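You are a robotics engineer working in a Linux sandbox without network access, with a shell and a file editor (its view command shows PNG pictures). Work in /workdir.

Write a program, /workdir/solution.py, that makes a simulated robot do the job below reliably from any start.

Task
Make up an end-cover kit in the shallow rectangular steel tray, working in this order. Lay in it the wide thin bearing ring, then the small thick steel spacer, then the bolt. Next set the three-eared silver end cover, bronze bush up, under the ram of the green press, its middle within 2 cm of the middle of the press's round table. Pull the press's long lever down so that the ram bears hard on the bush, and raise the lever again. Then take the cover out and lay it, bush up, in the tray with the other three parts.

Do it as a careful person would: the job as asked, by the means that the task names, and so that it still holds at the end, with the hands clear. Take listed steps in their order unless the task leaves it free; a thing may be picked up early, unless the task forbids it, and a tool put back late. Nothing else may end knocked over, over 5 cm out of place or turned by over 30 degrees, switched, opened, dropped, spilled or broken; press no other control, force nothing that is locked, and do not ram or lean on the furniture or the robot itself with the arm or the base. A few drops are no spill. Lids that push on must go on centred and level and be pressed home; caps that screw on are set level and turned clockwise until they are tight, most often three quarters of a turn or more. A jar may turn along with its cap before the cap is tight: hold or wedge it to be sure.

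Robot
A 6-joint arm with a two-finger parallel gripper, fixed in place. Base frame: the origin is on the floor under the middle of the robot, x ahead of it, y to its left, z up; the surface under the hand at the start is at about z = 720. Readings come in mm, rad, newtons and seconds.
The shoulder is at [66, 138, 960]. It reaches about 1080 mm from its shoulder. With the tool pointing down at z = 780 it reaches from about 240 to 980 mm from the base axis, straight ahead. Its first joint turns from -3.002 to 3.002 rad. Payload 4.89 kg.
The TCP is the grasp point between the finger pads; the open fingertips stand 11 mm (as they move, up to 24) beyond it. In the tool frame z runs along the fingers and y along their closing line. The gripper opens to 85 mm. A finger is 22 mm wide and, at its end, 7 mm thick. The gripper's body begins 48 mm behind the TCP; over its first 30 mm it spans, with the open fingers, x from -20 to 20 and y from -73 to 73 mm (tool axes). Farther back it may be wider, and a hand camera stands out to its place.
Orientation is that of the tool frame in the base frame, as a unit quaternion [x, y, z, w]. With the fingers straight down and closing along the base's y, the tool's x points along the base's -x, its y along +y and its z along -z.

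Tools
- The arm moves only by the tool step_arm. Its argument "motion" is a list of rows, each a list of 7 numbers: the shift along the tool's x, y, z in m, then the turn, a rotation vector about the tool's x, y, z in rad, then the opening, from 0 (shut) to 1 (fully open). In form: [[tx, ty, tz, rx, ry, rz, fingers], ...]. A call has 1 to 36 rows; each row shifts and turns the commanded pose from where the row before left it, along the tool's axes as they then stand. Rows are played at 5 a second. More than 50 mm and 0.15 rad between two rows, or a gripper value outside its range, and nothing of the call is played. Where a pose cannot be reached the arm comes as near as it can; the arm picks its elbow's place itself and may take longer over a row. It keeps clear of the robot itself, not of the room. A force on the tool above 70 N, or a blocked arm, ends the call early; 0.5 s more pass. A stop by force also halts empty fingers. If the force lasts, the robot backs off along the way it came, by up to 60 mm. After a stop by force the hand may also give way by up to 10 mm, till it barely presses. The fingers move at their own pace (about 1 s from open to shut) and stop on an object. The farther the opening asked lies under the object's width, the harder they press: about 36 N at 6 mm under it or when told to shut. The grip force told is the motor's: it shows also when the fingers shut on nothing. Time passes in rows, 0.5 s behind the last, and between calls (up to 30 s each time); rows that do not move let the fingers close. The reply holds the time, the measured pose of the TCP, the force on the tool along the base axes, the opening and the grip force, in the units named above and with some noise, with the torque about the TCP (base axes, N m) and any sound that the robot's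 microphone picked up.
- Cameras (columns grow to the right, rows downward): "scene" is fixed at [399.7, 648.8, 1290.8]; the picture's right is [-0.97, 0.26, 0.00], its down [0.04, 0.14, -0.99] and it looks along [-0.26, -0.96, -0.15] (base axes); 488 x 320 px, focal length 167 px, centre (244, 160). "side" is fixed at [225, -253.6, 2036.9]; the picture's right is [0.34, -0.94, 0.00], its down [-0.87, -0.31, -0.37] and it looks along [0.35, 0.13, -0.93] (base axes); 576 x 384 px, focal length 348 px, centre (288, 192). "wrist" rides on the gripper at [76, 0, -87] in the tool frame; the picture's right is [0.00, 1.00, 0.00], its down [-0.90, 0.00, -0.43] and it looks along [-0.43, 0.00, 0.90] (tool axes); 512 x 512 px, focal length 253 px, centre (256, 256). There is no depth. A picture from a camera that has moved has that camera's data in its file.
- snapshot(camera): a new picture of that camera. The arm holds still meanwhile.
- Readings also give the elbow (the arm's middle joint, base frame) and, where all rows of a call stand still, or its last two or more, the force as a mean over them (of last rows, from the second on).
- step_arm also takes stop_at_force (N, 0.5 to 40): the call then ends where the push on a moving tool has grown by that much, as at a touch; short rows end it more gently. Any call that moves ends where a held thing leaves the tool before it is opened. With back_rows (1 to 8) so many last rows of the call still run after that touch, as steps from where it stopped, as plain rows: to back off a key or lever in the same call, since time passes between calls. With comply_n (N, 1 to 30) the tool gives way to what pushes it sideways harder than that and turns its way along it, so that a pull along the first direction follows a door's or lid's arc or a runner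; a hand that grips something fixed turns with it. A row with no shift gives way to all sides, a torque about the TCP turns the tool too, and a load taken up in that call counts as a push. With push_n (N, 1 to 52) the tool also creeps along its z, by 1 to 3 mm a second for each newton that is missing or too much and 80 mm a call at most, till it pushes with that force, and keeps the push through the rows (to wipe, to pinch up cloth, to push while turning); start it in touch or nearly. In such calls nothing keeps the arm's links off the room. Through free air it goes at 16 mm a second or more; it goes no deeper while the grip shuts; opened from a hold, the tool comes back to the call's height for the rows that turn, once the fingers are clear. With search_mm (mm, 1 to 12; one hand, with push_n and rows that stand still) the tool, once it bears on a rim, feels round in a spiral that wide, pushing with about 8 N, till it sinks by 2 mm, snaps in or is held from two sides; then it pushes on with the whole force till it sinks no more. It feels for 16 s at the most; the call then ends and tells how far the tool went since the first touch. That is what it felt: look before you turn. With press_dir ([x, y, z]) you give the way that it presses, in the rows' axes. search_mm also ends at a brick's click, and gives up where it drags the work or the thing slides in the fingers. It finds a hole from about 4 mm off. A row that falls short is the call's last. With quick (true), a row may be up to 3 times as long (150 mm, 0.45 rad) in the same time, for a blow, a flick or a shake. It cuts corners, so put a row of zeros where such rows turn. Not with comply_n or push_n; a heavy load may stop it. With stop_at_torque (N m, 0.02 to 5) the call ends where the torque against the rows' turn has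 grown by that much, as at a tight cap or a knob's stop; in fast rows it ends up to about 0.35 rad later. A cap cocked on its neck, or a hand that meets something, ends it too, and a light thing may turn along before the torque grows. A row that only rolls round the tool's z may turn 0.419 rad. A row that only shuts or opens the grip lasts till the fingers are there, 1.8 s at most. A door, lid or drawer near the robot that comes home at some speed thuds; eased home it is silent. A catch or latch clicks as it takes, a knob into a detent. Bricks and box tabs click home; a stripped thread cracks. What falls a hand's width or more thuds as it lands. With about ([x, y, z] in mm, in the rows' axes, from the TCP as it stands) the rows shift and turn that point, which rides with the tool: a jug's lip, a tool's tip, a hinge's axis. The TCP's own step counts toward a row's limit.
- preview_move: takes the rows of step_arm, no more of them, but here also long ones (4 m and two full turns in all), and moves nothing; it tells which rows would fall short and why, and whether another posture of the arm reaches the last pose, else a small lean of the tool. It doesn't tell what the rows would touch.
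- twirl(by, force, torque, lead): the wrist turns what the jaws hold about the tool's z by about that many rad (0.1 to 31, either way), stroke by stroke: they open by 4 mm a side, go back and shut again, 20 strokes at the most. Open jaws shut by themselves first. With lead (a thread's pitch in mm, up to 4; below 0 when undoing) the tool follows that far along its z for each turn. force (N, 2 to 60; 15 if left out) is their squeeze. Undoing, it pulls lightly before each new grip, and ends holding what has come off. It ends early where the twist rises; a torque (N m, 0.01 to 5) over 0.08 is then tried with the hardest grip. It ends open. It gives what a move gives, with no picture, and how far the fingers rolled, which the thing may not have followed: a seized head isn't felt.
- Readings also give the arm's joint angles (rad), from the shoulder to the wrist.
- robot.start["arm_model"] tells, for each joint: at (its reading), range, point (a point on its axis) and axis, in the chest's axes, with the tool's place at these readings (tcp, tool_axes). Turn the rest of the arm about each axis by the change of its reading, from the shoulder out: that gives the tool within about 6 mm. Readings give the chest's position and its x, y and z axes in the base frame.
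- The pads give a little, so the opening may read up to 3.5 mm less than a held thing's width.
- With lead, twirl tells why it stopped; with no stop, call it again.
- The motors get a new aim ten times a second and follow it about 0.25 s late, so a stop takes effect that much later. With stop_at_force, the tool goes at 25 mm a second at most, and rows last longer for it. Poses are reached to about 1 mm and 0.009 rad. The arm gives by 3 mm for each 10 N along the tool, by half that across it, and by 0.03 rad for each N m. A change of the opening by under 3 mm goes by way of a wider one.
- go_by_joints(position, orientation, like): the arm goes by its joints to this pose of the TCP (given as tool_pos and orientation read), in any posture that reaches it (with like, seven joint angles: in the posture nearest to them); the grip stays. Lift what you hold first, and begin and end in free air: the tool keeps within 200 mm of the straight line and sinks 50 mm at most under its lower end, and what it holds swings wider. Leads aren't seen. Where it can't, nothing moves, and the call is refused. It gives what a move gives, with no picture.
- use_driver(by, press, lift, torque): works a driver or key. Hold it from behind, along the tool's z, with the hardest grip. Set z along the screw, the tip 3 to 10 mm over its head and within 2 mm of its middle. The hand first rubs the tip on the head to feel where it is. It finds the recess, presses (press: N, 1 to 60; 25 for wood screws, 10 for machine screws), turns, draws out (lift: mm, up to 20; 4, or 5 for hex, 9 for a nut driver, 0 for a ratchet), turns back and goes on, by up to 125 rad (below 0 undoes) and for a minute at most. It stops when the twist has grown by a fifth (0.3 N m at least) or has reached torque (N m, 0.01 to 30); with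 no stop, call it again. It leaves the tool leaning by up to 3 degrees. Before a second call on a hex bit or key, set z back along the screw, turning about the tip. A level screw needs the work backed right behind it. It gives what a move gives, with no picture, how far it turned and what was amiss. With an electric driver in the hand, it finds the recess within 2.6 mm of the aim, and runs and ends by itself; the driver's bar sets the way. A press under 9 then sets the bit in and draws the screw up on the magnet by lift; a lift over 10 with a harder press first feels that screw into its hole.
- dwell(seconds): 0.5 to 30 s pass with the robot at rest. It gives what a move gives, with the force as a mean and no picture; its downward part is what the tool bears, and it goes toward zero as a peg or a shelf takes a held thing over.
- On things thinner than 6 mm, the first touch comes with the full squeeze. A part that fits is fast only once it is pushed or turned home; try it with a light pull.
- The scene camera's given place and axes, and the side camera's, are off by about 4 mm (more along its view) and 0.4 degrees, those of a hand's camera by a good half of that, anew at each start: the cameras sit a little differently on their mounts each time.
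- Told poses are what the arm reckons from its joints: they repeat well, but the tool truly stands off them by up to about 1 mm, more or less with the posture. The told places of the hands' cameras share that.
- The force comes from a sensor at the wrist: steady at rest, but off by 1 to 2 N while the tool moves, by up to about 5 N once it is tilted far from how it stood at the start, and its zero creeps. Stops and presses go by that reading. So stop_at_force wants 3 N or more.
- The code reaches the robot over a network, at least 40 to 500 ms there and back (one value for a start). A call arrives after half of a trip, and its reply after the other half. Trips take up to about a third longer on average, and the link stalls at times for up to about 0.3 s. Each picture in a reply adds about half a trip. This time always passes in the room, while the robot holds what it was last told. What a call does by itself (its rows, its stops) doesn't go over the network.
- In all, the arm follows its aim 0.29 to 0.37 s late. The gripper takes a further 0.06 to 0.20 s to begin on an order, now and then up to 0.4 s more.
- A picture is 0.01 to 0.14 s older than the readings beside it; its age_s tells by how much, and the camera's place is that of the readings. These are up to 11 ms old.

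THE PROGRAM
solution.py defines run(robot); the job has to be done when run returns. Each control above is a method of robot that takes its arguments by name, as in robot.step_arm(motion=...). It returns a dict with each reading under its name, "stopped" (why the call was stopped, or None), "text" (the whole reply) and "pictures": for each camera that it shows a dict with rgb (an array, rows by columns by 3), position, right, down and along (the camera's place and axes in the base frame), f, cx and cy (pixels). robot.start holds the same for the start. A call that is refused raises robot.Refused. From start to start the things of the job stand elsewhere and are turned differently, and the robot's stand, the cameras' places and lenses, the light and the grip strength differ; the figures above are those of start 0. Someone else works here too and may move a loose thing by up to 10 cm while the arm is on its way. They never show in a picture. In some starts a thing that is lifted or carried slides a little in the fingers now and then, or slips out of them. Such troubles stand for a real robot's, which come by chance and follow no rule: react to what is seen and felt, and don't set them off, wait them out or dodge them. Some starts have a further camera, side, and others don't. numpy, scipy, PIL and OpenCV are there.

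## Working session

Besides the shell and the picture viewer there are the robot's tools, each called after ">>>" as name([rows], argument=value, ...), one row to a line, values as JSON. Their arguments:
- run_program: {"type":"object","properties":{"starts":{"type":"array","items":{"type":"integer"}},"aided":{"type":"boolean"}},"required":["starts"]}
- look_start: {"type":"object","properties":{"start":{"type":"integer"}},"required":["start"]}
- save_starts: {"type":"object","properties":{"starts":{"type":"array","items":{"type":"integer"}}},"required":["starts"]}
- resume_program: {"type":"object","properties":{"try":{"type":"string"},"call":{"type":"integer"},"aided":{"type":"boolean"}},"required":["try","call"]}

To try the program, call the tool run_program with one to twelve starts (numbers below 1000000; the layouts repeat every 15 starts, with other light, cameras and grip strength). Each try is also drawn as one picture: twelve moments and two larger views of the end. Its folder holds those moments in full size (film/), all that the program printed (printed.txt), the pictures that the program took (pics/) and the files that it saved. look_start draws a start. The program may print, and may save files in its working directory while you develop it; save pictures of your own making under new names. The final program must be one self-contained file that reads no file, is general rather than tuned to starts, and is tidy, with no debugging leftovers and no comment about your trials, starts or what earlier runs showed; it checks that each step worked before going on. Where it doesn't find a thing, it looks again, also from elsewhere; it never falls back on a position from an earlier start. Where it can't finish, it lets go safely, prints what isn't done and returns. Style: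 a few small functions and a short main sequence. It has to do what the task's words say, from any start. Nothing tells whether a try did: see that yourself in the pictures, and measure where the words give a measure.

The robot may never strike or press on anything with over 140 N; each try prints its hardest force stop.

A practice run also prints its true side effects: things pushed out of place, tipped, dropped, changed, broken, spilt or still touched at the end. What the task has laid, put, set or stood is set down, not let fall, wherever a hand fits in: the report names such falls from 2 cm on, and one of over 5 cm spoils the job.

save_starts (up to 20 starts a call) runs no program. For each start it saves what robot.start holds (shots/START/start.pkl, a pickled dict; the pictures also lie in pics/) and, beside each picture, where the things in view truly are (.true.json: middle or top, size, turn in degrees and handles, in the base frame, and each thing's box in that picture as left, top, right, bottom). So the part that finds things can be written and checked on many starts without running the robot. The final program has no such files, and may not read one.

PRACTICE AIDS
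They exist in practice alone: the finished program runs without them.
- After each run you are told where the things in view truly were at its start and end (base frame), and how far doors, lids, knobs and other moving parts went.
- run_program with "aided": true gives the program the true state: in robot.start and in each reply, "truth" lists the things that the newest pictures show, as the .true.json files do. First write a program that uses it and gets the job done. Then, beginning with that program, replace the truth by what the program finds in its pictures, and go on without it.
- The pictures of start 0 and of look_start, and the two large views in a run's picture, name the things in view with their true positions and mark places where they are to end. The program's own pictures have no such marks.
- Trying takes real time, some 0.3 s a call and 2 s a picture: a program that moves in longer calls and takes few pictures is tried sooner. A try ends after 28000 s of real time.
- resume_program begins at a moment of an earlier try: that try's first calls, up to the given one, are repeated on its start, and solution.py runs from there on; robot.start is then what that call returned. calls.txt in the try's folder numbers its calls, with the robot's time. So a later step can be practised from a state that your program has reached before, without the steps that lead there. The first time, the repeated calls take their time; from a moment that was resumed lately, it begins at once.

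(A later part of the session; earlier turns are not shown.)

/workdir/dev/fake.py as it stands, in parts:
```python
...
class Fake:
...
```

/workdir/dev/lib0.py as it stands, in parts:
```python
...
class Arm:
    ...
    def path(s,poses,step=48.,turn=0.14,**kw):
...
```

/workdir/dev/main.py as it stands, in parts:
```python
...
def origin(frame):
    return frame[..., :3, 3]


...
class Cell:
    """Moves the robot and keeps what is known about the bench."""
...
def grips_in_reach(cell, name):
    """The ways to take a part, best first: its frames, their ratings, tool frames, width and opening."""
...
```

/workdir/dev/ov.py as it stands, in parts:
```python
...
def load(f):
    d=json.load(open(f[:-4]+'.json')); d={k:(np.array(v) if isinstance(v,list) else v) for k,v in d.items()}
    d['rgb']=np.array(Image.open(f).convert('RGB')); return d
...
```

>>> run_program(starts=[3310,61,67,71,78,84], aided=true)

```text
start 3310: the program ran to its end; ended at 1165 s after 477 calls; force stops 0; side effects: none; picture: runs/017_start3310/film.png
truly, at the start (base frame, mm): bearing outer ring middle [483.0, -43.0, 728.0], turned -174.0 degrees; steel drip tray middle [880.0, -186.0, 732.0], turned -58.0 degrees; steel spacer middle [625.0, -246.0, 729.0], turned -119.0 degrees; bolt middle [432.0, -239.0, 729.0], turned 71.0 degrees; bearing end cover middle [531.0, -174.0, 730.0], turned -98.0 degrees; arbor press table top [730.0, -400.0, 760.0], turned -90.0 degrees; press lever middle [833.0, -459.0, 1086.0], turned to -0.0 degrees (shut 0.0, open 118.0); steel drip tray top [880.0, -186.0, 723.0], turned -58.0 degrees
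truly, at the end (base frame, mm): bearing outer ring middle [934.0, -176.0, 732.0], turned -143.0 degrees; steel drip tray middle [880.0, -186.0, 732.0], turned -58.0 degrees; steel spacer middle [893.0, -243.0, 733.0], turned 82.0 degrees; bolt middle [884.0, -133.0, 733.0], turned -180.0 degrees; bearing end cover middle [485.0, -421.0, 730.0], turned -38.0 degrees; arbor press table top [730.0, -400.0, 760.0], turned -90.0 degrees; press lever middle [833.0, -459.0, 1086.0], turned to -0.0 degrees (shut 0.0, open 118.0); steel drip tray top [880.0, -186.0, 723.0], turned -58.0 degrees; bronze bush middle [485.0, -421.0, 730.0], slid to 10.7 (shut 0.0, open 11.0); press ram middle [730.0, -400.0, 926.0], slid to 0.0 (shut 0.0, open 45.0); heater switch middle [565.0, -728.0, 808.0], turned to 0.0 degrees (shut 0.0, open 90.0); gauge lifting lever middle [645.0, -74.0, 858.0], turned to -0.0 degrees (shut 0.0, open 60.0); gauge plunger middle [640.0, -30.0, 801.0], slid to -0.0 (shut 0.0, open 37.0)
truly, parts that move: press lever turns from 0 (shut) to 118 (open) degrees: -0 at the start, -0 to 109.5 on the way, -0 at the end; press ram slides from 0 (shut) to 45 (open) mm: 0 at the start, 0 to 38.2 on the way, 0 at the end; heater switch turns from 0 (shut) to 90 (open) degrees: 0 at the start, 0 to 0 on the way, 0 at the end; gauge lifting lever turns from 0 (shut) to 60 (open) degrees: -0 at the start, -0 to -0 on the way, -0 at the end; bronze bush slides from 0 (shut) to 11 (open) mm: 0 at the start, 0 to 10.7 on the way, 10.7 at the end; gauge plunger slides from 0 (shut) to 37 (open) mm: -0 at the start, -0 to -0 on the way, -0 at the end; gauge power key slides from 0 (shut) to 2 (open) mm: -0 at the start, -0 to -0 on the way, -0 at the end; black clamp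 lever turns from 0 (shut) to 90 (open) degrees: 0 at the start, 0 to 0 on the way, 0 at the end
Trying again: the spacer slipped out of the fingers.
Trying again: the spacer slipped out of the fingers.
Trying again: the bolt slipped out of the fingers.
Trying again: the bolt slipped out of the fingers.
Trying again: the bolt slipped out of the fingers.
Trying again: the end cover slipped out of the fingers.
Trying again: the end cover slipped out of the fingers.
Trying again: the end cover slipped out of the fingers.
Trying again: the end cover slipped out of the fingers.
Stopped, as the end cover could not be brought to its place. Not done: lay the cover in the tray; see that all four parts lie properly in the tray.

start 61: the program ran to its end; ended at 732 s after 284 calls; force stops 0; side effects: none; picture: runs/017_start61/film.png
truly, at the start (base frame, mm): bearing outer ring middle [520.0, -374.0, 728.0], turned 175.0 degrees; steel drip tray middle [905.0, -237.0, 732.0], turned 88.0 degrees; steel spacer middle [278.0, -222.0, 729.0], turned -28.0 degrees; bolt middle [461.0, -60.0, 729.0], turned 64.0 degrees; bearing end cover middle [543.0, -253.0, 730.0], turned 91.0 degrees; arbor press table top [730.0, -400.0, 760.0], turned -90.0 degrees; press lever middle [833.0, -459.0, 1086.0], turned to -0.0 degrees (shut 0.0, open 118.0); steel drip tray top [905.0, -237.0, 723.0], turned 88.0 degrees
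truly, at the end (base frame, mm): bearing outer ring middle [958.0, -221.0, 732.0], turned -180.0 degrees; steel drip tray middle [905.0, -237.0, 732.0], turned 88.0 degrees; steel spacer middle [925.0, -285.0, 733.0], turned -59.0 degrees; bolt middle [847.0, -287.0, 733.0], turned 162.0 degrees; bearing end cover middle [861.0, -217.0, 734.0], turned 156.0 degrees; arbor press table top [730.0, -400.0, 760.0], turned -90.0 degrees; press lever middle [833.0, -459.0, 1086.0], turned to -0.0 degrees (shut 0.0, open 118.0); steel drip tray top [905.0, -237.0, 723.0], turned 88.0 degrees; bronze bush middle [861.0, -217.0, 734.0], slid to 10.7 (shut 0.0, open 11.0); red degreaser wick tin middle [834.0, -30.0, 744.0], turned -90.0 degrees; gauge lifting lever middle [645.0, -74.0, 858.0], turned to -0.0 degrees (shut 0.0, open 60.0); press ram middle [730.0, -400.0, 926.0], slid to 0.0 (shut 0.0, open 45.0); gauge plunger middle [640.0, -30.0, 801.0], slid to -0.0 (shut 0.0, open 37.0)
truly, parts that move: press lever turns from 0 (shut) to 118 (open) degrees: -0 at the start, -0 to 109.5 on the way, -0 at the end; press ram slides from 0 (shut) to 45 (open) mm: 0 at the start, 0 to 38.2 on the way, 0 at the end; heater switch turns from 0 (shut) to 90 (open) degrees: 0 at the start, 0 to 0 on the way, 0 at the end; bronze bush slides from 0 (shut) to 11 (open) mm: 0 at the start, 0 to 10.7 on the way, 10.7 at the end; safety gear drawer slides from 0 (shut) to 360 (open) mm: 0 at the start, 0 to 0 on the way, 0 at the end; gauge lifting lever turns from 0 (shut) to 60 (open) degrees: -0 at the start, -0 to -0 on the way, -0 at the end; gauge plunger slides from 0 (shut) to 37 (open) mm: -0 at the start, -0 to -0 on the way, -0 at the end; bolts drawer slides from 0 (shut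) to 360 (open) mm: 0 at the start, 0 to 0 on the way, 0 at the end
Trying again: the bearing ring slipped out of the fingers.
Trying again: the bearing ring was not between the fingers.
Trying again: the spacer slipped out of the fingers.
Trying again: the end cover slipped out of the fingers.
Trying again: the end cover slipped out of the fingers.
Trying again: the end cover slipped out of the fingers.
Trying again: the end cover slipped out of the fingers.
The kit is made up.

start 67: the program ran to its end; ended at 1810 s after 728 calls; force stops 0; side effects: none; picture: runs/017_start67/film.png
truly, at the start (base frame, mm): bearing outer ring middle [657.0, 291.0, 728.0], turned 147.0 degrees; steel drip tray middle [436.0, 804.0, 732.0], turned -15.0 degrees; steel spacer middle [749.0, 406.0, 729.0], turned 97.0 degrees; bolt middle [293.0, 380.0, 729.0], turned -63.0 degrees; bearing end cover middle [474.0, 589.0, 730.0], turned -6.0 degrees; arbor press table top [600.0, 630.0, 760.0], turned 0.0 degrees; press lever middle [659.0, 733.0, 1086.0], turned to -0.0 degrees (shut 0.0, open 118.0); steel drip tray top [436.0, 804.0, 723.0], turned -15.0 degrees
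truly, at the end (base frame, mm): bearing outer ring middle [733.0, 252.0, 728.0], turned 11.0 degrees; steel drip tray middle [436.0, 804.0, 732.0], turned -15.0 degrees; steel spacer middle [461.0, 748.0, 733.0], turned -68.0 degrees; bolt middle [393.0, 786.0, 731.0], turned 92.0 degrees; bearing end cover middle [457.0, 838.0, 734.0], turned 69.0 degrees; arbor press table top [600.0, 630.0, 760.0], turned 0.0 degrees; press lever middle [659.0, 733.0, 1086.0], turned to -0.0 degrees (shut 0.0, open 118.0); steel drip tray top [436.0, 804.0, 723.0], turned -15.0 degrees; safety gear drawer middle [670.0, 286.0, 597.0], slid to 0.0 (shut 0.0, open 360.0); heater switch middle [928.0, 465.0, 808.0], turned to 0.0 degrees (shut 0.0, open 90.0); press ram middle [600.0, 630.0, 926.0], slid to 0.0 (shut 0.0, open 45.0)
truly, parts that move: press lever turns from 0 (shut) to 118 (open) degrees: -0 at the start, -0 to 109.4 on the way, -0 at the end; press ram slides from 0 (shut) to 45 (open) mm: 0 at the start, 0 to 38.2 on the way, 0 at the end; heater switch turns from 0 (shut) to 90 (open) degrees: 0 at the start, 0 to 0 on the way, 0 at the end; safety gear drawer slides from 0 (shut) to 360 (open) mm: 0 at the start, 0 to 0 on the way, 0 at the end; gauge lifting lever turns from 0 (shut) to 60 (open) degrees: -0 at the start, -0 to -0 on the way, -0 at the end; bronze bush slides from 0 (shut) to 11 (open) mm: 0 at the start, 0 to 10.7 on the way, 10.7 at the end; gauge plunger slides from 0 (shut) to 37 (open) mm: -0 at the start, -0 to -0 on the way, -0 at the end; black clamp lever turns from 0 (shut) to 90 (open) degrees: 0 at the start, 0 to 0 on the way, 0 at the end
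Trying again: the bearing ring slipped out of the fingers.
Trying again: the bearing ring slipped out of the fingers.
Trying again: the spacer slipped out of the fingers.
Trying again: the spacer slipped out of the fingers.
Looking from elsewhere, as the arm was stopped on its way.
Trying again: the spacer slipped out of the fingers.
Trying again: the bolt slipped out of the fingers.
Trying again: the bolt was not between the fingers.
Trying again: the bolt was not between the fingers.
Trying again: the bolt was not between the fingers.
Trying again: the bolt was not between the fingers.
Trying again: the bolt was not between the fingers.
Trying again: the bolt was not between the fingers.
Trying again: the bolt was not between the fingers.
Trying again: the bolt was not between the fingers.
Trying again: the bolt was not between the fingers.
Trying again: the bolt was not between the fingers.
Trying again: the bolt was not between the fingers.
Trying again: the bolt was not between the fingers.
Trying again: the bolt was not between the fingers.
Leaving the bolt as it fell in the tray for now, as the bolt could not be brought to its place.
Trying again: the end cover slipped out of the fingers.
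Trying again: the end cover slipped out of the fingers.
Trying again: the end cover slipped out of the fingers.
Trying again: the end cover slipped out of the fingers.
Trying again: the end cover slipped out of the fingers.
Stopped, as the bearing ring could not be brought to its place. Not done: see that all four parts lie properly in the tray.

start 71: the program ran to its end; ended at 1056 s after 472 calls; force stops 0; side effects: none; picture: runs/017_start71/film.png
truly, at the start (base frame, mm): bearing outer ring middle [523.0, -120.0, 728.0], turned -49.0 degrees; steel drip tray middle [523.0, 345.0, 732.0], turned 135.0 degrees; steel spacer middle [554.0, 65.0, 729.0], turned 151.0 degrees; bolt middle [282.0, 250.0, 729.0], turned 163.0 degrees; bearing end cover middle [469.0, 130.0, 730.0], turned 41.0 degrees; arbor press table top [693.0, 269.0, 760.0], turned -45.0 degrees; press lever middle [807.0, 300.0, 1086.0], turned to -0.0 degrees (shut 0.0, open 118.0); steel drip tray top [523.0, 345.0, 723.0], turned 135.0 degrees
truly, at the end (base frame, mm): bearing outer ring middle [547.0, 394.0, 732.0], turned 12.0 degrees; steel drip tray middle [525.0, 345.0, 732.0], turned 135.0 degrees; steel spacer middle [582.0, 338.0, 733.0], turned 53.0 degrees; bolt middle [525.0, 337.0, 733.0], turned -166.0 degrees; bearing end cover middle [540.0, 11.0, 730.0], turned 51.0 degrees; arbor press table top [693.0, 269.0, 760.0], turned -45.0 degrees; press lever middle [807.0, 300.0, 1086.0], turned to -0.0 degrees (shut 0.0, open 118.0); steel drip tray top [525.0, 345.0, 723.0], turned 135.0 degrees; bronze bush middle [540.0, 11.0, 730.0], slid to 10.6 (shut 0.0, open 11.0); safety gear drawer middle [499.0, -24.0, 597.0], slid to 0.0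 (shut 0.0, open 360.0); heater switch middle [808.0, -80.0, 808.0], turned to 0.0 degrees (shut 0.0, open 90.0); press ram middle [693.0, 269.0, 926.0], slid to 0.0 (shut 0.0, open 45.0)
truly, parts that move: press lever turns from 0 (shut) to 118 (open) degrees: -0 at the start, -0 to 109.4 on the way, -0 at the end; press ram slides from 0 (shut) to 45 (open) mm: 0 at the start, 0 to 38.2 on the way, 0 at the end; heater switch turns from 0 (shut) to 90 (open) degrees: 0 at the start, 0 to 0 on the way, 0 at the end; bronze bush slides from 0 (shut) to 11 (open) mm: 0 at the start, 0 to 10.6 on the way, 10.6 at the end; gauge lifting lever turns from 0 (shut) to 60 (open) degrees: -0 at the start, -0 to -0 on the way, -0 at the end; gauge plunger slides from 0 (shut) to 37 (open) mm: -0 at the start, -0 to -0 on the way, -0 at the end; bolts drawer slides from 0 (shut) to 360 (open) mm: 0 at the start, 0 to 0 on the way, 0 at the end; black clamp lever turns from 0 (shut) to 90 (open) degrees: 0 at the start, 0 to 0 on the way, 0 at the end
Trying again: the spacer slipped out of the fingers.
Trying again: the spacer slipped out of the fingers.
Trying again: the spacer slipped out of the fingers.
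Trying again: the spacer met something on the way down.
While freeing the hand: the spacer slipped out of the fingers.
Trying again: the spacer was not between the fingers.
Trying again: the bolt slipped out of the fingers.
Trying again: the end cover slipped out of the fingers.
Stopped, as the end cover could not be brought to its place. Not done: lay the cover in the tray; see that all four parts lie properly in the tray.

start 78: the program crashed; ended at 1207 s after 413 calls; force stops 0; side effects: steel spacer was let fall 3 cm into its place; picture: runs/017_start78/film.png
truly, at the start (base frame, mm): bearing outer ring middle [518.0, -534.0, 728.0], turned -127.0 degrees; steel drip tray middle [659.0, -687.0, 732.0], turned -135.0 degrees; steel spacer middle [214.0, -633.0, 729.0], turned 95.0 degrees; bolt middle [319.0, -323.0, 729.0], turned -145.0 degrees; bearing end cover middle [439.0, -354.0, 730.0], turned -127.0 degrees; arbor press table top [445.0, -728.0, 760.0], turned -135.0 degrees; press lever middle [476.0, -843.0, 1086.0], turned to -0.0 degrees (shut 0.0, open 118.0); steel drip tray top [659.0, -687.0, 723.0], turned -135.0 degrees
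truly, at the end (base frame, mm): bearing outer ring middle [751.0, -686.0, 732.0], turned -117.0 degrees; steel drip tray middle [694.0, -685.0, 732.0], turned -109.0 degrees; steel spacer middle [605.0, -683.0, 743.0], turned 90.0 degrees; bolt middle [319.0, -323.0, 729.0], turned -145.0 degrees; bearing end cover middle [439.0, -354.0, 730.0], turned -127.0 degrees; arbor press table top [445.0, -728.0, 760.0], turned -135.0 degrees; press lever middle [476.0, -843.0, 1086.0], turned to -0.0 degrees (shut 0.0, open 118.0); steel drip tray top [694.0, -685.0, 723.0], turned -109.0 degrees; press ram middle [445.0, -728.0, 926.0], slid to 0.0 (shut 0.0, open 45.0); gauge lifting lever middle [616.0, -438.0, 858.0], turned to -0.0 degrees (shut 0.0, open 60.0); red degreaser wick tin middle [786.0, -546.0, 744.0], turned -135.0 degrees; gauge plunger middle [643.0, -403.0, 801.0], slid to -0.0 (shut 0.0, open 37.0); bronze bush middle [439.0, -354.0, 741.0], slid to 0.0 (shut 0.0, open 11.0)
truly, parts that move: press lever turns from 0 (shut) to 118 (open) degrees: -0 at the start, -0 to -0 on the way, -0 at the end; press ram slides from 0 (shut) to 45 (open) mm: 0 at the start, 0 to 0 on the way, 0 at the end; heater switch turns from 0 (shut) to 90 (open) degrees: 0 at the start, 0 to 0 on the way, 0 at the end; safety gear drawer slides from 0 (shut) to 360 (open) mm: 0 at the start, 0 to 0 on the way, 0 at the end; gauge lifting lever turns from 0 (shut) to 60 (open) degrees: -0 at the start, -0 to -0 on the way, -0 at the end; bronze bush slides from 0 (shut) to 11 (open) mm: 0 at the start, 0 to 0 on the way, 0 at the end; gauge plunger slides from 0 (shut) to 37 (open) mm: -0 at the start, -0 to -0 on the way, -0 at the end; bolts drawer slides from 0 (shut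) to 360 (open) mm: 0 at the start, 0 to 0 on the way, 0 at the end
Trying again: the spacer is no longer where it was.
Trying again: the spacer slipped out of the fingers.
Trying again: the spacer slipped out of the fingers.
Trying again: the spacer slipped out of the fingers.
Trying again: there is no safe way to move the spacer.
Trying again: there is no safe way to move the spacer.
Trying again: there is no safe way to move the spacer.
Trying again: there is no safe way to move the spacer.
Trying again: there is no safe way to move the spacer.
Trying again: there is no safe way to move the spacer.
Traceback (most recent call last):
  File "solution.py", line 1055, in run
    try: _run(robot)
         ~~~~^^^^^^^
  File "solution.py", line 990, in run
    step(cell, *parts)
    ~~~~^^^^^^^^^^^^^^
  File "solution.py", line 864, in lay_in_tray
    bring(cell, name, tray_places, lies_in_tray)
    ~~~~~^^^^^^^^^^^^^^^^^^^^^^^^^^^^^^^^^^^^^^^
  File "solution.py", line 834, in bring
    if arrived(cell, name) and name in cell.set_down:
       ~~~~~~~^^^^^^^^^^^^
  File "solution.py", line 852, in lies_in_tray
    frame = locate(cell, name)
  File "solution.py", line 1081, in locate
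    if len(PICS)>170: raise SystemError('too many pictures')
                      ^^^^^^^^^^^^^^^^^^^^^^^^^^^^^^^^^^^^^^
SystemError: too many pictures

start 84: the program ran to its end; ended at 632 s after 211 calls; force stops 0; side effects: none; picture: runs/017_start84/film.png
truly, at the start (base frame, mm): bearing outer ring middle [488.0, -276.0, 728.0], turned 156.0 degrees; steel drip tray middle [949.0, -78.0, 732.0], turned -99.0 degrees; steel spacer middle [646.0, -155.0, 729.0], turned 150.0 degrees; bolt middle [335.0, -205.0, 729.0], turned -100.0 degrees; bearing end cover middle [485.0, 40.0, 730.0], turned 180.0 degrees; arbor press table top [780.0, -250.0, 760.0], turned -90.0 degrees; press lever middle [883.0, -309.0, 1086.0], turned to -0.0 degrees (shut 0.0, open 118.0); steel drip tray top [949.0, -78.0, 723.0], turned -99.0 degrees
truly, at the end (base frame, mm): bearing outer ring middle [1006.0, -69.0, 732.0], turned 162.0 degrees; steel drip tray middle [949.0, -78.0, 732.0], turned -99.0 degrees; steel spacer middle [972.0, -126.0, 733.0], turned 97.0 degrees; bolt middle [839.0, -52.0, 728.0], turned -92.0 degrees; bearing end cover middle [485.0, 40.0, 730.0], turned 180.0 degrees; arbor press table top [780.0, -250.0, 760.0], turned -90.0 degrees; press lever middle [883.0, -309.0, 1086.0], turned to -0.0 degrees (shut 0.0, open 118.0); steel drip tray top [949.0, -78.0, 723.0], turned -99.0 degrees; gauge lifting lever middle [695.0, 76.0, 858.0], turned to -0.0 degrees (shut 0.0, open 60.0); press ram middle [780.0, -250.0, 926.0], slid to 0.0 (shut 0.0, open 45.0); red degreaser wick tin middle [950.0, 157.0, 744.0], turned -90.0 degrees; bronze bush middle [485.0, 40.0, 741.0], slid to 0.0 (shut 0.0, open 11.0)
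truly, parts that move: press lever turns from 0 (shut) to 118 (open) degrees: -0 at the start, -0 to -0 on the way, -0 at the end; press ram slides from 0 (shut) to 45 (open) mm: 0 at the start, 0 to 0 on the way, 0 at the end; heater switch turns from 0 (shut) to 90 (open) degrees: 0 at the start, 0 to 0 on the way, 0 at the end; gauge lifting lever turns from 0 (shut) to 60 (open) degrees: -0 at the start, -0 to -0 on the way, -0 at the end; bronze bush slides from 0 (shut) to 11 (open) mm: 0 at the start, 0 to 0 on the way, 0 at the end; gauge plunger slides from 0 (shut) to 37 (open) mm: -0 at the start, -0 to -0 on the way, -0 at the end; bolts drawer slides from 0 (shut) to 360 (open) mm: 0 at the start, 0 to 0 on the way, 0 at the end; gauge power key slides from 0 (shut) to 2 (open) mm: -0 at the start, -0 to -0 on the way, -0 at the end
Trying again: the spacer slipped out of the fingers.
Trying again: the bolt is no longer where it was.
Trying again: the bolt slipped out of the fingers.
Trying again: the bolt slipped out of the fingers.
Trying again: there is no safe way to move the bolt.
Trying again: there is no safe way to move the bolt.
Trying again: there is no safe way to move the bolt.
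Trying again: there is no safe way to move the bolt.
Trying again: there is no safe way to move the bolt.
Trying again: there is no safe way to move the bolt.
Trying again: there is no safe way to move the bolt.
Trying again: there is no safe way to move the bolt.
Trying again: there is no safe way to move the bolt.
Trying again: there is no safe way to move the bolt.
Trying again: there is no safe way to move the bolt.
Stopped, as the bolt could not be brought to its place. Not done: lay the bolt in the tray; press the cover's bush and raise the lever; lay the cover in the tray; see that all four parts lie properly in the tray.
```

```bash
cd /workdir; for s in 3310 61 67 71 78 84; do echo == $s; grep -E '^RES.*first' runs/017_start$s/log.txt | cut -c5-120 | sed 's/first true //; s/bearing //; s/end //'; done
```

```text
== 3310
spacer tilt 0 z 733.0 tray | seen tilt 20 err [ 1.6 -2.3  2.6] pics 2
bolt tilt 0 z 729.0 bench | seen tilt 0 err [ 0.3 -3.  -0.5] pics 2
bolt tilt 0 z 733.0 tray | seen tilt 0 err [-0.7 -1.3 -1.5] pics 2
bolt tilt 0 z 733.0 tray | seen tilt 0 err [-1.2 -0.6 -1.5] pics 2
cover tilt 0 z 730.0 bench | seen tilt 0 err [ 0.5  0.4 -5. ] pics 2
cover tilt 0 z 730.0 bench | seen tilt 0 err [ 0.4  0.4 -5. ] pics 2
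== 61
ring tilt 0 z 728.0 bench | seen tilt 0 err [1.1 0.3 0. ] pics 6
spacer tilt 0 z 729.0 bench | seen tilt 0 err [-0.  -0.2  0. ] pics 2
cover tilt 0 z 730.0 bench | seen tilt 0 err [-0.1 -0.6 -5. ] pics 2
cover tilt 0 z 730.0 bench | seen tilt 0 err [-0.2 -0.3 -5. ] pics 2
cover tilt 0 z 730.0 bench | seen tilt 0 err [ 0.7  0.1 -5. ] pics 2
cover tilt 0 z 730.0 bench | seen tilt 0 err [-0.2 -0.3 -5. ] pics 2
== 67
ring tilt 24 z 745.0 tray | seen tilt 30 err [-0.2  0.6 -1.1] pics 2
spacer tilt 180 z 733.0 tray | seen tilt 20 err [ 1.9 -1.6  2.6] pics 2
bolt tilt 51 z 741.0 tray | seen tilt 0 err [ -3.7 -10.7   4.5] pics 2
cover tilt 0 z 730.0 bench | seen tilt 0 err [ 0.3  0.2 -5. ] pics 2
cover tilt 0 z 730.0 bench | seen tilt 0 err [-1.2 -0.1 -5. ] pics 2
== 71
spacer tilt 0 z 729.0 bench | seen tilt 0 err [ 0.1 -1.5  0. ] pics 2
spacer tilt 0 z 733.0 tray | seen tilt 20 err [ 1.1 -2.9  2.6] pics 2
spacer tilt 0 z 733.0 tray | seen tilt 20 err [ 2.  -0.   2.6] pics 2
spacer tilt 0 z 729.0 bench | seen tilt 0 err [-0.6 -0.9  0. ] pics 2
bolt tilt 0 z 733.0 tray | seen tilt 0 err [ 0.2  0.1 -1.5] pics 2
cover tilt 0 z 730.0 bench | seen tilt 0 err [-0.1 -0.  -5. ] pics 2
== 78
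spacer tilt 0 z 729.0 bench | seen tilt 0 err [-0.2 -0.8  0. ] pics 3
spacer tilt 0 z 733.0 tray | seen tilt 20 err [1.6 4.3 2.6] pics 2
== 84
spacer tilt 0 z 729.0 bench | seen tilt 0 err [-0.2  0.4  0. ] pics 2
bolt tilt 172 z 725.0 bench | seen tilt 0 err [-0.8 -0.3  3.5] pics 2
bolt tilt 60 z 728.0 bench | seen tilt 0 err [-0.6 -0.9  0.5] pics 3
```

```bash
cd /workdir && for s in 3310 71; do echo == $s;  grep -E '^PLAN' runs/017_start$s/log.txt | cut -c6-120 | sed 's/bearing //; s/end //' | awk '{k=$1; if(k!=p)n=0; p=k; if(n++<4)print}' | tail -12; done; echo == 67; grep -E '^RES bolt|^PLAN bolt' runs/017_start67/log.txt | head -7 | cut -c1-130;  grep -E '^SPOT bearing|^PLAN bear' runs/017_start67/log.txt | tail -42 | head -6 | cut -c1-130; echo == 84; grep -E '^RES bolt' runs/017_start84/log.txt | tail -3; echo == 78;  grep -E '^RES spacer' runs/017_start78/log.txt | tail -4
```

```text
== 3310
ring w 68 tilt 0 from [482.8 -42.6 720. ] -30 to [ 933.5 -175.7  723. ] 1
spacer w 42 tilt 0 from [ 625.1 -246.2  720. ] -30 to [ 882.  -132.9  723. ] -74
spacer w 42 tilt 0 from [ 624.4 -245.6  720. ] -30 to [ 881.  -134.4  723. ] -59
spacer w 42 tilt 10 from [ 834.2 -191.9  727.2] 121 to [ 888.3 -239.7  723. ] -28
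bolt w 10 tilt 0 from [ 430.  -237.4  720. ] -112 to [ 895.6 -126.1  723. ] -104
bolt w 10 tilt 0 from [ 743.3 -226.   720. ] -32 to [ 896.4 -126.1  723. ] -104
bolt w 58 tilt 0 from [ 796.3 -201.3  723. ] -60 to [ 890.6 -151.1  723. ] -119
bolt w 10 tilt 0 from [ 821.8 -191.6  723. ] -65 to [ 885.7 -133.8  723. ] 1
cover w 53 tilt 50 from [ 531.3 -174.4  720. ] -45 to [ 728.2 -400.4  760. ] -20
cover w 53 tilt 50 from [ 549.5 -376.6  720. ] -60 to [ 728.2 -400.4  760. ] -20
cover w 53 tilt 50 from [ 547.4 -380.6  720. ] -60 to [ 728.2 -400.4  760. ] -20
cover w 53 tilt 50 from [ 728.7 -400.9  760. ] -10 to [ 485.2 -420.4  720. ] -60
== 71
ring w 68 tilt 0 from [ 523.8 -119.3  720. ] -30 to [545.  394.4 723. ] 30
spacer w 42 tilt 0 from [554.2  64.7 720. ] -15 to [576.4 337.2 723. ] -30
spacer w 42 tilt 0 from [568.1 182.5 720. ] 0 to [576.3 338.2 723. ] -31
spacer w 42 tilt 0 from [549.  309.6 727.2] -36 to [594.4 355.6 723. ] -15
spacer w 42 tilt 0 from [548.1 325.3 727.2] 52 to [594.4 355.1 723. ] -15
bolt w 10 tilt 10 from [281.9 250.  720. ] -14 to [479.6 368.6 723. ] 30
bolt w 10 tilt 0 from [462.2 332.1 723. ] 16 to [524.8 336.8 723. ] 15
cover w 53 tilt 50 from [469.3 129.2 720. ] -30 to [692.5 266.3 760. ] 24
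cover w 53 tilt 50 from [693.  265.8 760. ] 24 to [539.2  11.2 720. ] -16
cover w 53 tilt 0 from [544.9  38.  720. ] -15 to [539.2  11.2 720. ] -16
cover w 53 tilt 0 from [538.7  10.7 720. ] -15 to [539.2  11.2 720. ] -16
== 67
PLAN bolt w 10 tilt 0 from [293.8 380.9 720. ] 116 to [396.2 845.7 723. ] 89
RES bolt first true tilt 51 z 741.0 tray | seen tilt 0 err [ -3.7 -10.7   4.5] pics 2
PLAN bolt w 10 tilt 20 from [383.3 766.3 737. ] 85 to [402.9 874.2 723. ] 60
RES bolt again true tilt 49 z 741.0 tray | seen tilt 0 err [-0.8 -0.2  4.5] pics 2
PLAN bolt w 10 tilt 20 from [386.2 776.8 737. ] 93 to [402.1 874.1 723. ] 60
RES bolt again true tilt 91 z 739.0 tray | seen tilt 0 err [ -3.  -13.    6.5] pics 2
PLAN bolt w 10 tilt 20 from [389. 765. 737.] 92 to [402.4 874.3 723. ] 60
SPOT bearing ring v=[116] r=130 fit=0.73 at [392.3 767.7 723. ] 0 err [-0.7 -0.3 -1. ] 0.0 tilt 0 (0.0s)
PLAN bearing ring w 68 tilt 0 from [392.3 767.7 723. ] 30 to [456.3 429.9 720. ] 30
SPOT bearing ring v=[117] r=30 fit=0.60 at [393.8 769.7 723. ] 0 err [ 0.8  1.7 -1. ] 0.0 tilt 0 (0.0s)
SPOT bearing ring v=[119] r=130 fit=0.90 at [455.3 429.9 720. ] 0 err [-1.7 -0.1  0. ] 0.0 tilt 0 (0.0s)
PLAN bearing ring w 68 tilt 0 from [455.3 429.9 720. ] 30 to [511.3 430.2 720. ] 30
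SPOT bearing ring v=[120] r=30 fit=0.59 at [455.8 430.4 720. ] 0 err [-1.2  0.4  0. ] 0.0 tilt 0 (0.0s)
== 84
RES bolt again true tilt 60 z 728.0 bench | seen tilt 0 err [-0.1 -1.4  0.5] pics 2
RES bolt again true tilt 60 z 728.0 bench | seen tilt 0 err [ 0.9 -0.9  0.5] pics 2
RES bolt again true tilt 60 z 728.0 bench | seen tilt 0 err [ 1.9 -0.4  0.5] pics 2
== 78
RES spacer again true tilt 90 z 743.0 tray | seen tilt 90 err [-0.6  0.  -2. ] pics 2
RES spacer again true tilt 90 z 743.0 tray | seen tilt 90 err [143.  -57.3  -2. ] pics 3
RES spacer again true tilt 90 z 743.0 tray | seen tilt 20 err [143.6  -5.1  -7.4] pics 39
RES spacer again true tilt 90 z 743.0 tray | seen tilt 90 err [-0.9 -0.4 -2. ] pics 55
```

```bash
cd /workdir && export OMP_NUM_THREADS=1 OPENBLAS_NUM_THREADS=1 && grep -nE '^SPOT tray|^SAB|^PLAN|^!' runs/017_start78/log.txt | cut -c1-110 | sed -n 2,32p; cat > dev/t11.py <<'E'
import sys; sys.path.insert(0,'dev')
import main as S, numpy as np, pickle, fake
np.set_printoptions(suppress=True,precision=1)
def cell_of(run,name,k=-1):
    P,C=pickle.load(open(f'runs/{run}/rec.pkl','rb')); c=[x for x in C if x['name']==name and x['radius']==130][k]
    cell=S.Cell(fake.Fake(0)); cell.at=dict(c['at']); cell.at[name]=c['frame']; cell.fallen=c['fallen']; return cell
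if __name__=='__main__':
  for run,name in(('017_start84',S.BOLT),('017_start78',S.SPACER)):
    cell=cell_of(run,name); f=np.linalg.inv(cell.at[S.TRAY])@cell.at[name]; print(run,'in tray frame',S.origin(f),f[:3,0],f[:3,2])
    for g in S.grips_in_reach(cell,name): print(' grip',g[3],g[4],g[1].max())
    for n in list(cell.at):
        if n in(name,S.PRESS): continue
        a=cell.at.pop(n); print(' without',n,[(g[3],g[4]) for g in S.grips_in_reach(cell,name)]); cell.at[n]=a
E
python dev/t11.py
```

```text
34:SPOT tray v=[14] r=130 fit=0.68 at [ 659.4 -686.8  720. ] 45 err [0.4 0.2 0. ] 0.1 tilt 0 (0.4s)
49:SPOT tray v=[18] r=130 fit=0.73 at [ 659.4 -688.3  720. ] 45 err [ 0.4 -1.3  0. ] -0.2 tilt 0 (0.4s)
54:PLAN bearing ring w 68 tilt 20 from [ 517.9 -533.7  720. ] -60 to [ 708.5 -711.4  723. ] -75
72:SPOT tray v=[21] r=130 fit=0.74 at [ 659.4 -687.5  720. ] 45 err [ 0.4 -0.5  0. ] -0.1 tilt 0 (0.3s)
78:SPOT tray v=[23] r=130 fit=0.74 at [ 658.7 -688.3  720. ] 45 err [-0.3 -1.3  0. ] -0.2 tilt 0 (0.4s)
83:PLAN spacer w 42 tilt 30 from [ 213.7 -632.7  720. ] -90 to [ 651.3 -742.8  723. ] -120
90:!  pick_up the spacer is no longer where it was
94:SPOT tray v=[26] r=130 fit=0.74 at [ 659.4 -687.5  720. ] 45 err [ 0.4 -0.5  0. ] -0.2 tilt 0 (0.4s)
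101:PLAN spacer w 42 tilt 30 from [ 240.2 -708.2  720. ] -105 to [ 673.4 -763.7  723. ] -90
113:SAB spacer 10 26
114:!  set_down the spacer slipped out of the fingers
118:SPOT tray v=[30] r=130 fit=0.67 at [ 659.4 -688.2  720. ] 45 err [ 0.4 -1.2  0. ] 0.3 tilt 0 (0.4s)
128:PLAN spacer w 42 tilt 30 from [ 383.8 -565.8  720. ] -75 to [ 674.1 -764.3  723. ] -90
138:SAB spacer 13 19
139:!  set_down the spacer slipped out of the fingers
143:SPOT tray v=[34] r=130 fit=0.68 at [ 659.4 -687.5  720. ] 45 err [ 0.4 -0.5  0. ] -0.2 tilt 0 (0.4s)
151:PLAN spacer w 42 tilt 30 from [ 590.3 -646.2  727.2] -140 to [ 635.  -716.1  723. ] -60
161:!  set_down the spacer slipped out of the fingers
165:SPOT tray v=[37] r=130 fit=0.71 at [ 695.1 -685.4  720. ] 71 err [ 1.1 -0.4  0. ] -0.1 tilt 0 (0.3s)
167:SPOT tray v=[38] r=130 fit=0.61 at [ 694.4 -686.8  720. ] 71 err [ 0.4 -1.8  0. ] -0.4 tilt 0 (0.4s)
179:!  plan_transfer there is no safe way to move the spacer
183:SPOT tray v=[43] r=130 fit=0.62 at [ 693.7 -684.7  720. ] 71 err [-0.3  0.3  0. ] 0.2 tilt 0 (0.3s)
193:!  plan_transfer there is no safe way to move the spacer
197:SPOT tray v=[47] r=130 fit=0.65 at [ 693.7 -685.4  720. ] 71 err [-0.3 -0.4  0. ] -0.2 tilt 0 (0.3s)
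263:!  plan_transfer there is no safe way to move the spacer
267:SPOT tray v=[80] r=130 fit=0.64 at [ 693.7 -684.7  720. ] 71 err [-0.3  0.3  0. ] -0.1 tilt 0 (0.3s)
275:!  plan_transfer there is no safe way to move the spacer
279:SPOT tray v=[83] r=130 fit=0.64 at [ 694.4 -685.4  720. ] 71 err [ 0.4 -0.4  0. ] -0.2 tilt 0 (0.3s)
289:!  plan_transfer there is no safe way to move the spacer
293:SPOT tray v=[87] r=130 fit=0.66 at [ 694.4 -685.4  720. ] 71 err [ 0.4 -0.4  0. ] -0.2 tilt 0 (0.3s)
375:!  plan_transfer there is no safe way to move the spacer
017_start84 in tray frame [  6.  113.6   0. ] [-1. -0.  0.] [0. 0. 1.]
 without end cover []
 without tray [(10, 32), (58, 80), (58, 80), (10, 22), (58, 70), (58, 70)]
 without bearing ring []
 without spacer []
017_start78 in tray frame [-24.   77.7  21. ] [-0.  0. -1.] [-0.3  0.9  0. ]
 without end cover []
 without tray [(42, 64), (42, 54)]
 without bolt []
 without bearing ring []
```

```bash
cd /workdir && sed -n '149,162p' runs/017_start78/log.txt | cut -c1-230; python - <<'E'
import sys; sys.path.insert(0,'dev')
import cv2,glob,numpy as np
fs=sorted(glob.glob('runs/017_start78/pics/*wrist.png'))
cv2.imwrite('dev/a.png',np.hstack([cv2.resize(cv2.imread(fs[i])[60:380,96:416],(300,300)) for i in (35,36,37,39)]))
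E
```

```text
RES spacer first true tilt 0 z 733.0 tray | seen tilt 20 err [1.6 4.3 2.6] pics 2
> plan_transfer spacer
PLAN spacer w 42 tilt 30 from [ 590.3 -646.2  727.2] -140 to [ 635.  -716.1  723. ] -60
> pick_up 64
  t=297.2 p=[583.1, -660.7, 838.2] e=[ 0.1 -0.4 -0.2] F=[-0.5, -0.4, -0.7] w=64.1 g=0.1
  t=299.8 p=[590.3, -650.7, 800.2] e=[ 0.7 -0.5  0.1] F=[0.1, -0.3, -0.1] w=64.1 g=0.0
  t=302.2 p=[590.5, -650.9, 769.4] e=[ 0.9 -0.7  0.3] F=[0.7, 0.2, 0.7] w=64.1 g=0.1
  t=305.2 p=[590.4, -650.9, 755.2] e=[ 0.8 -0.7  0.1] F=[0.0, -0.1, 0.6] w=64.1 g=0.1
  t=311.3 p=[590.6, -650.5, 756.8] e=[ 1.  -0.3  1.7] F=[1.0, -0.7, 3.3] w=42.5 g=26.1
  t=313.5 p=[590.0, -649.7, 798.2] e=[ 0.4  0.5 -1.9] F=[0.1, -0.3, -4.9] w=42.8 g=25.8
> set_down
  t=318.7 p=[631.9, -710.9, 796.0] e=[ 0.  -0.2  0.5] F=[-0.2, 0.4, -0.4] w=0.0 g=21.0
!  set_down the spacer slipped out of the fingers
> free_hand
```

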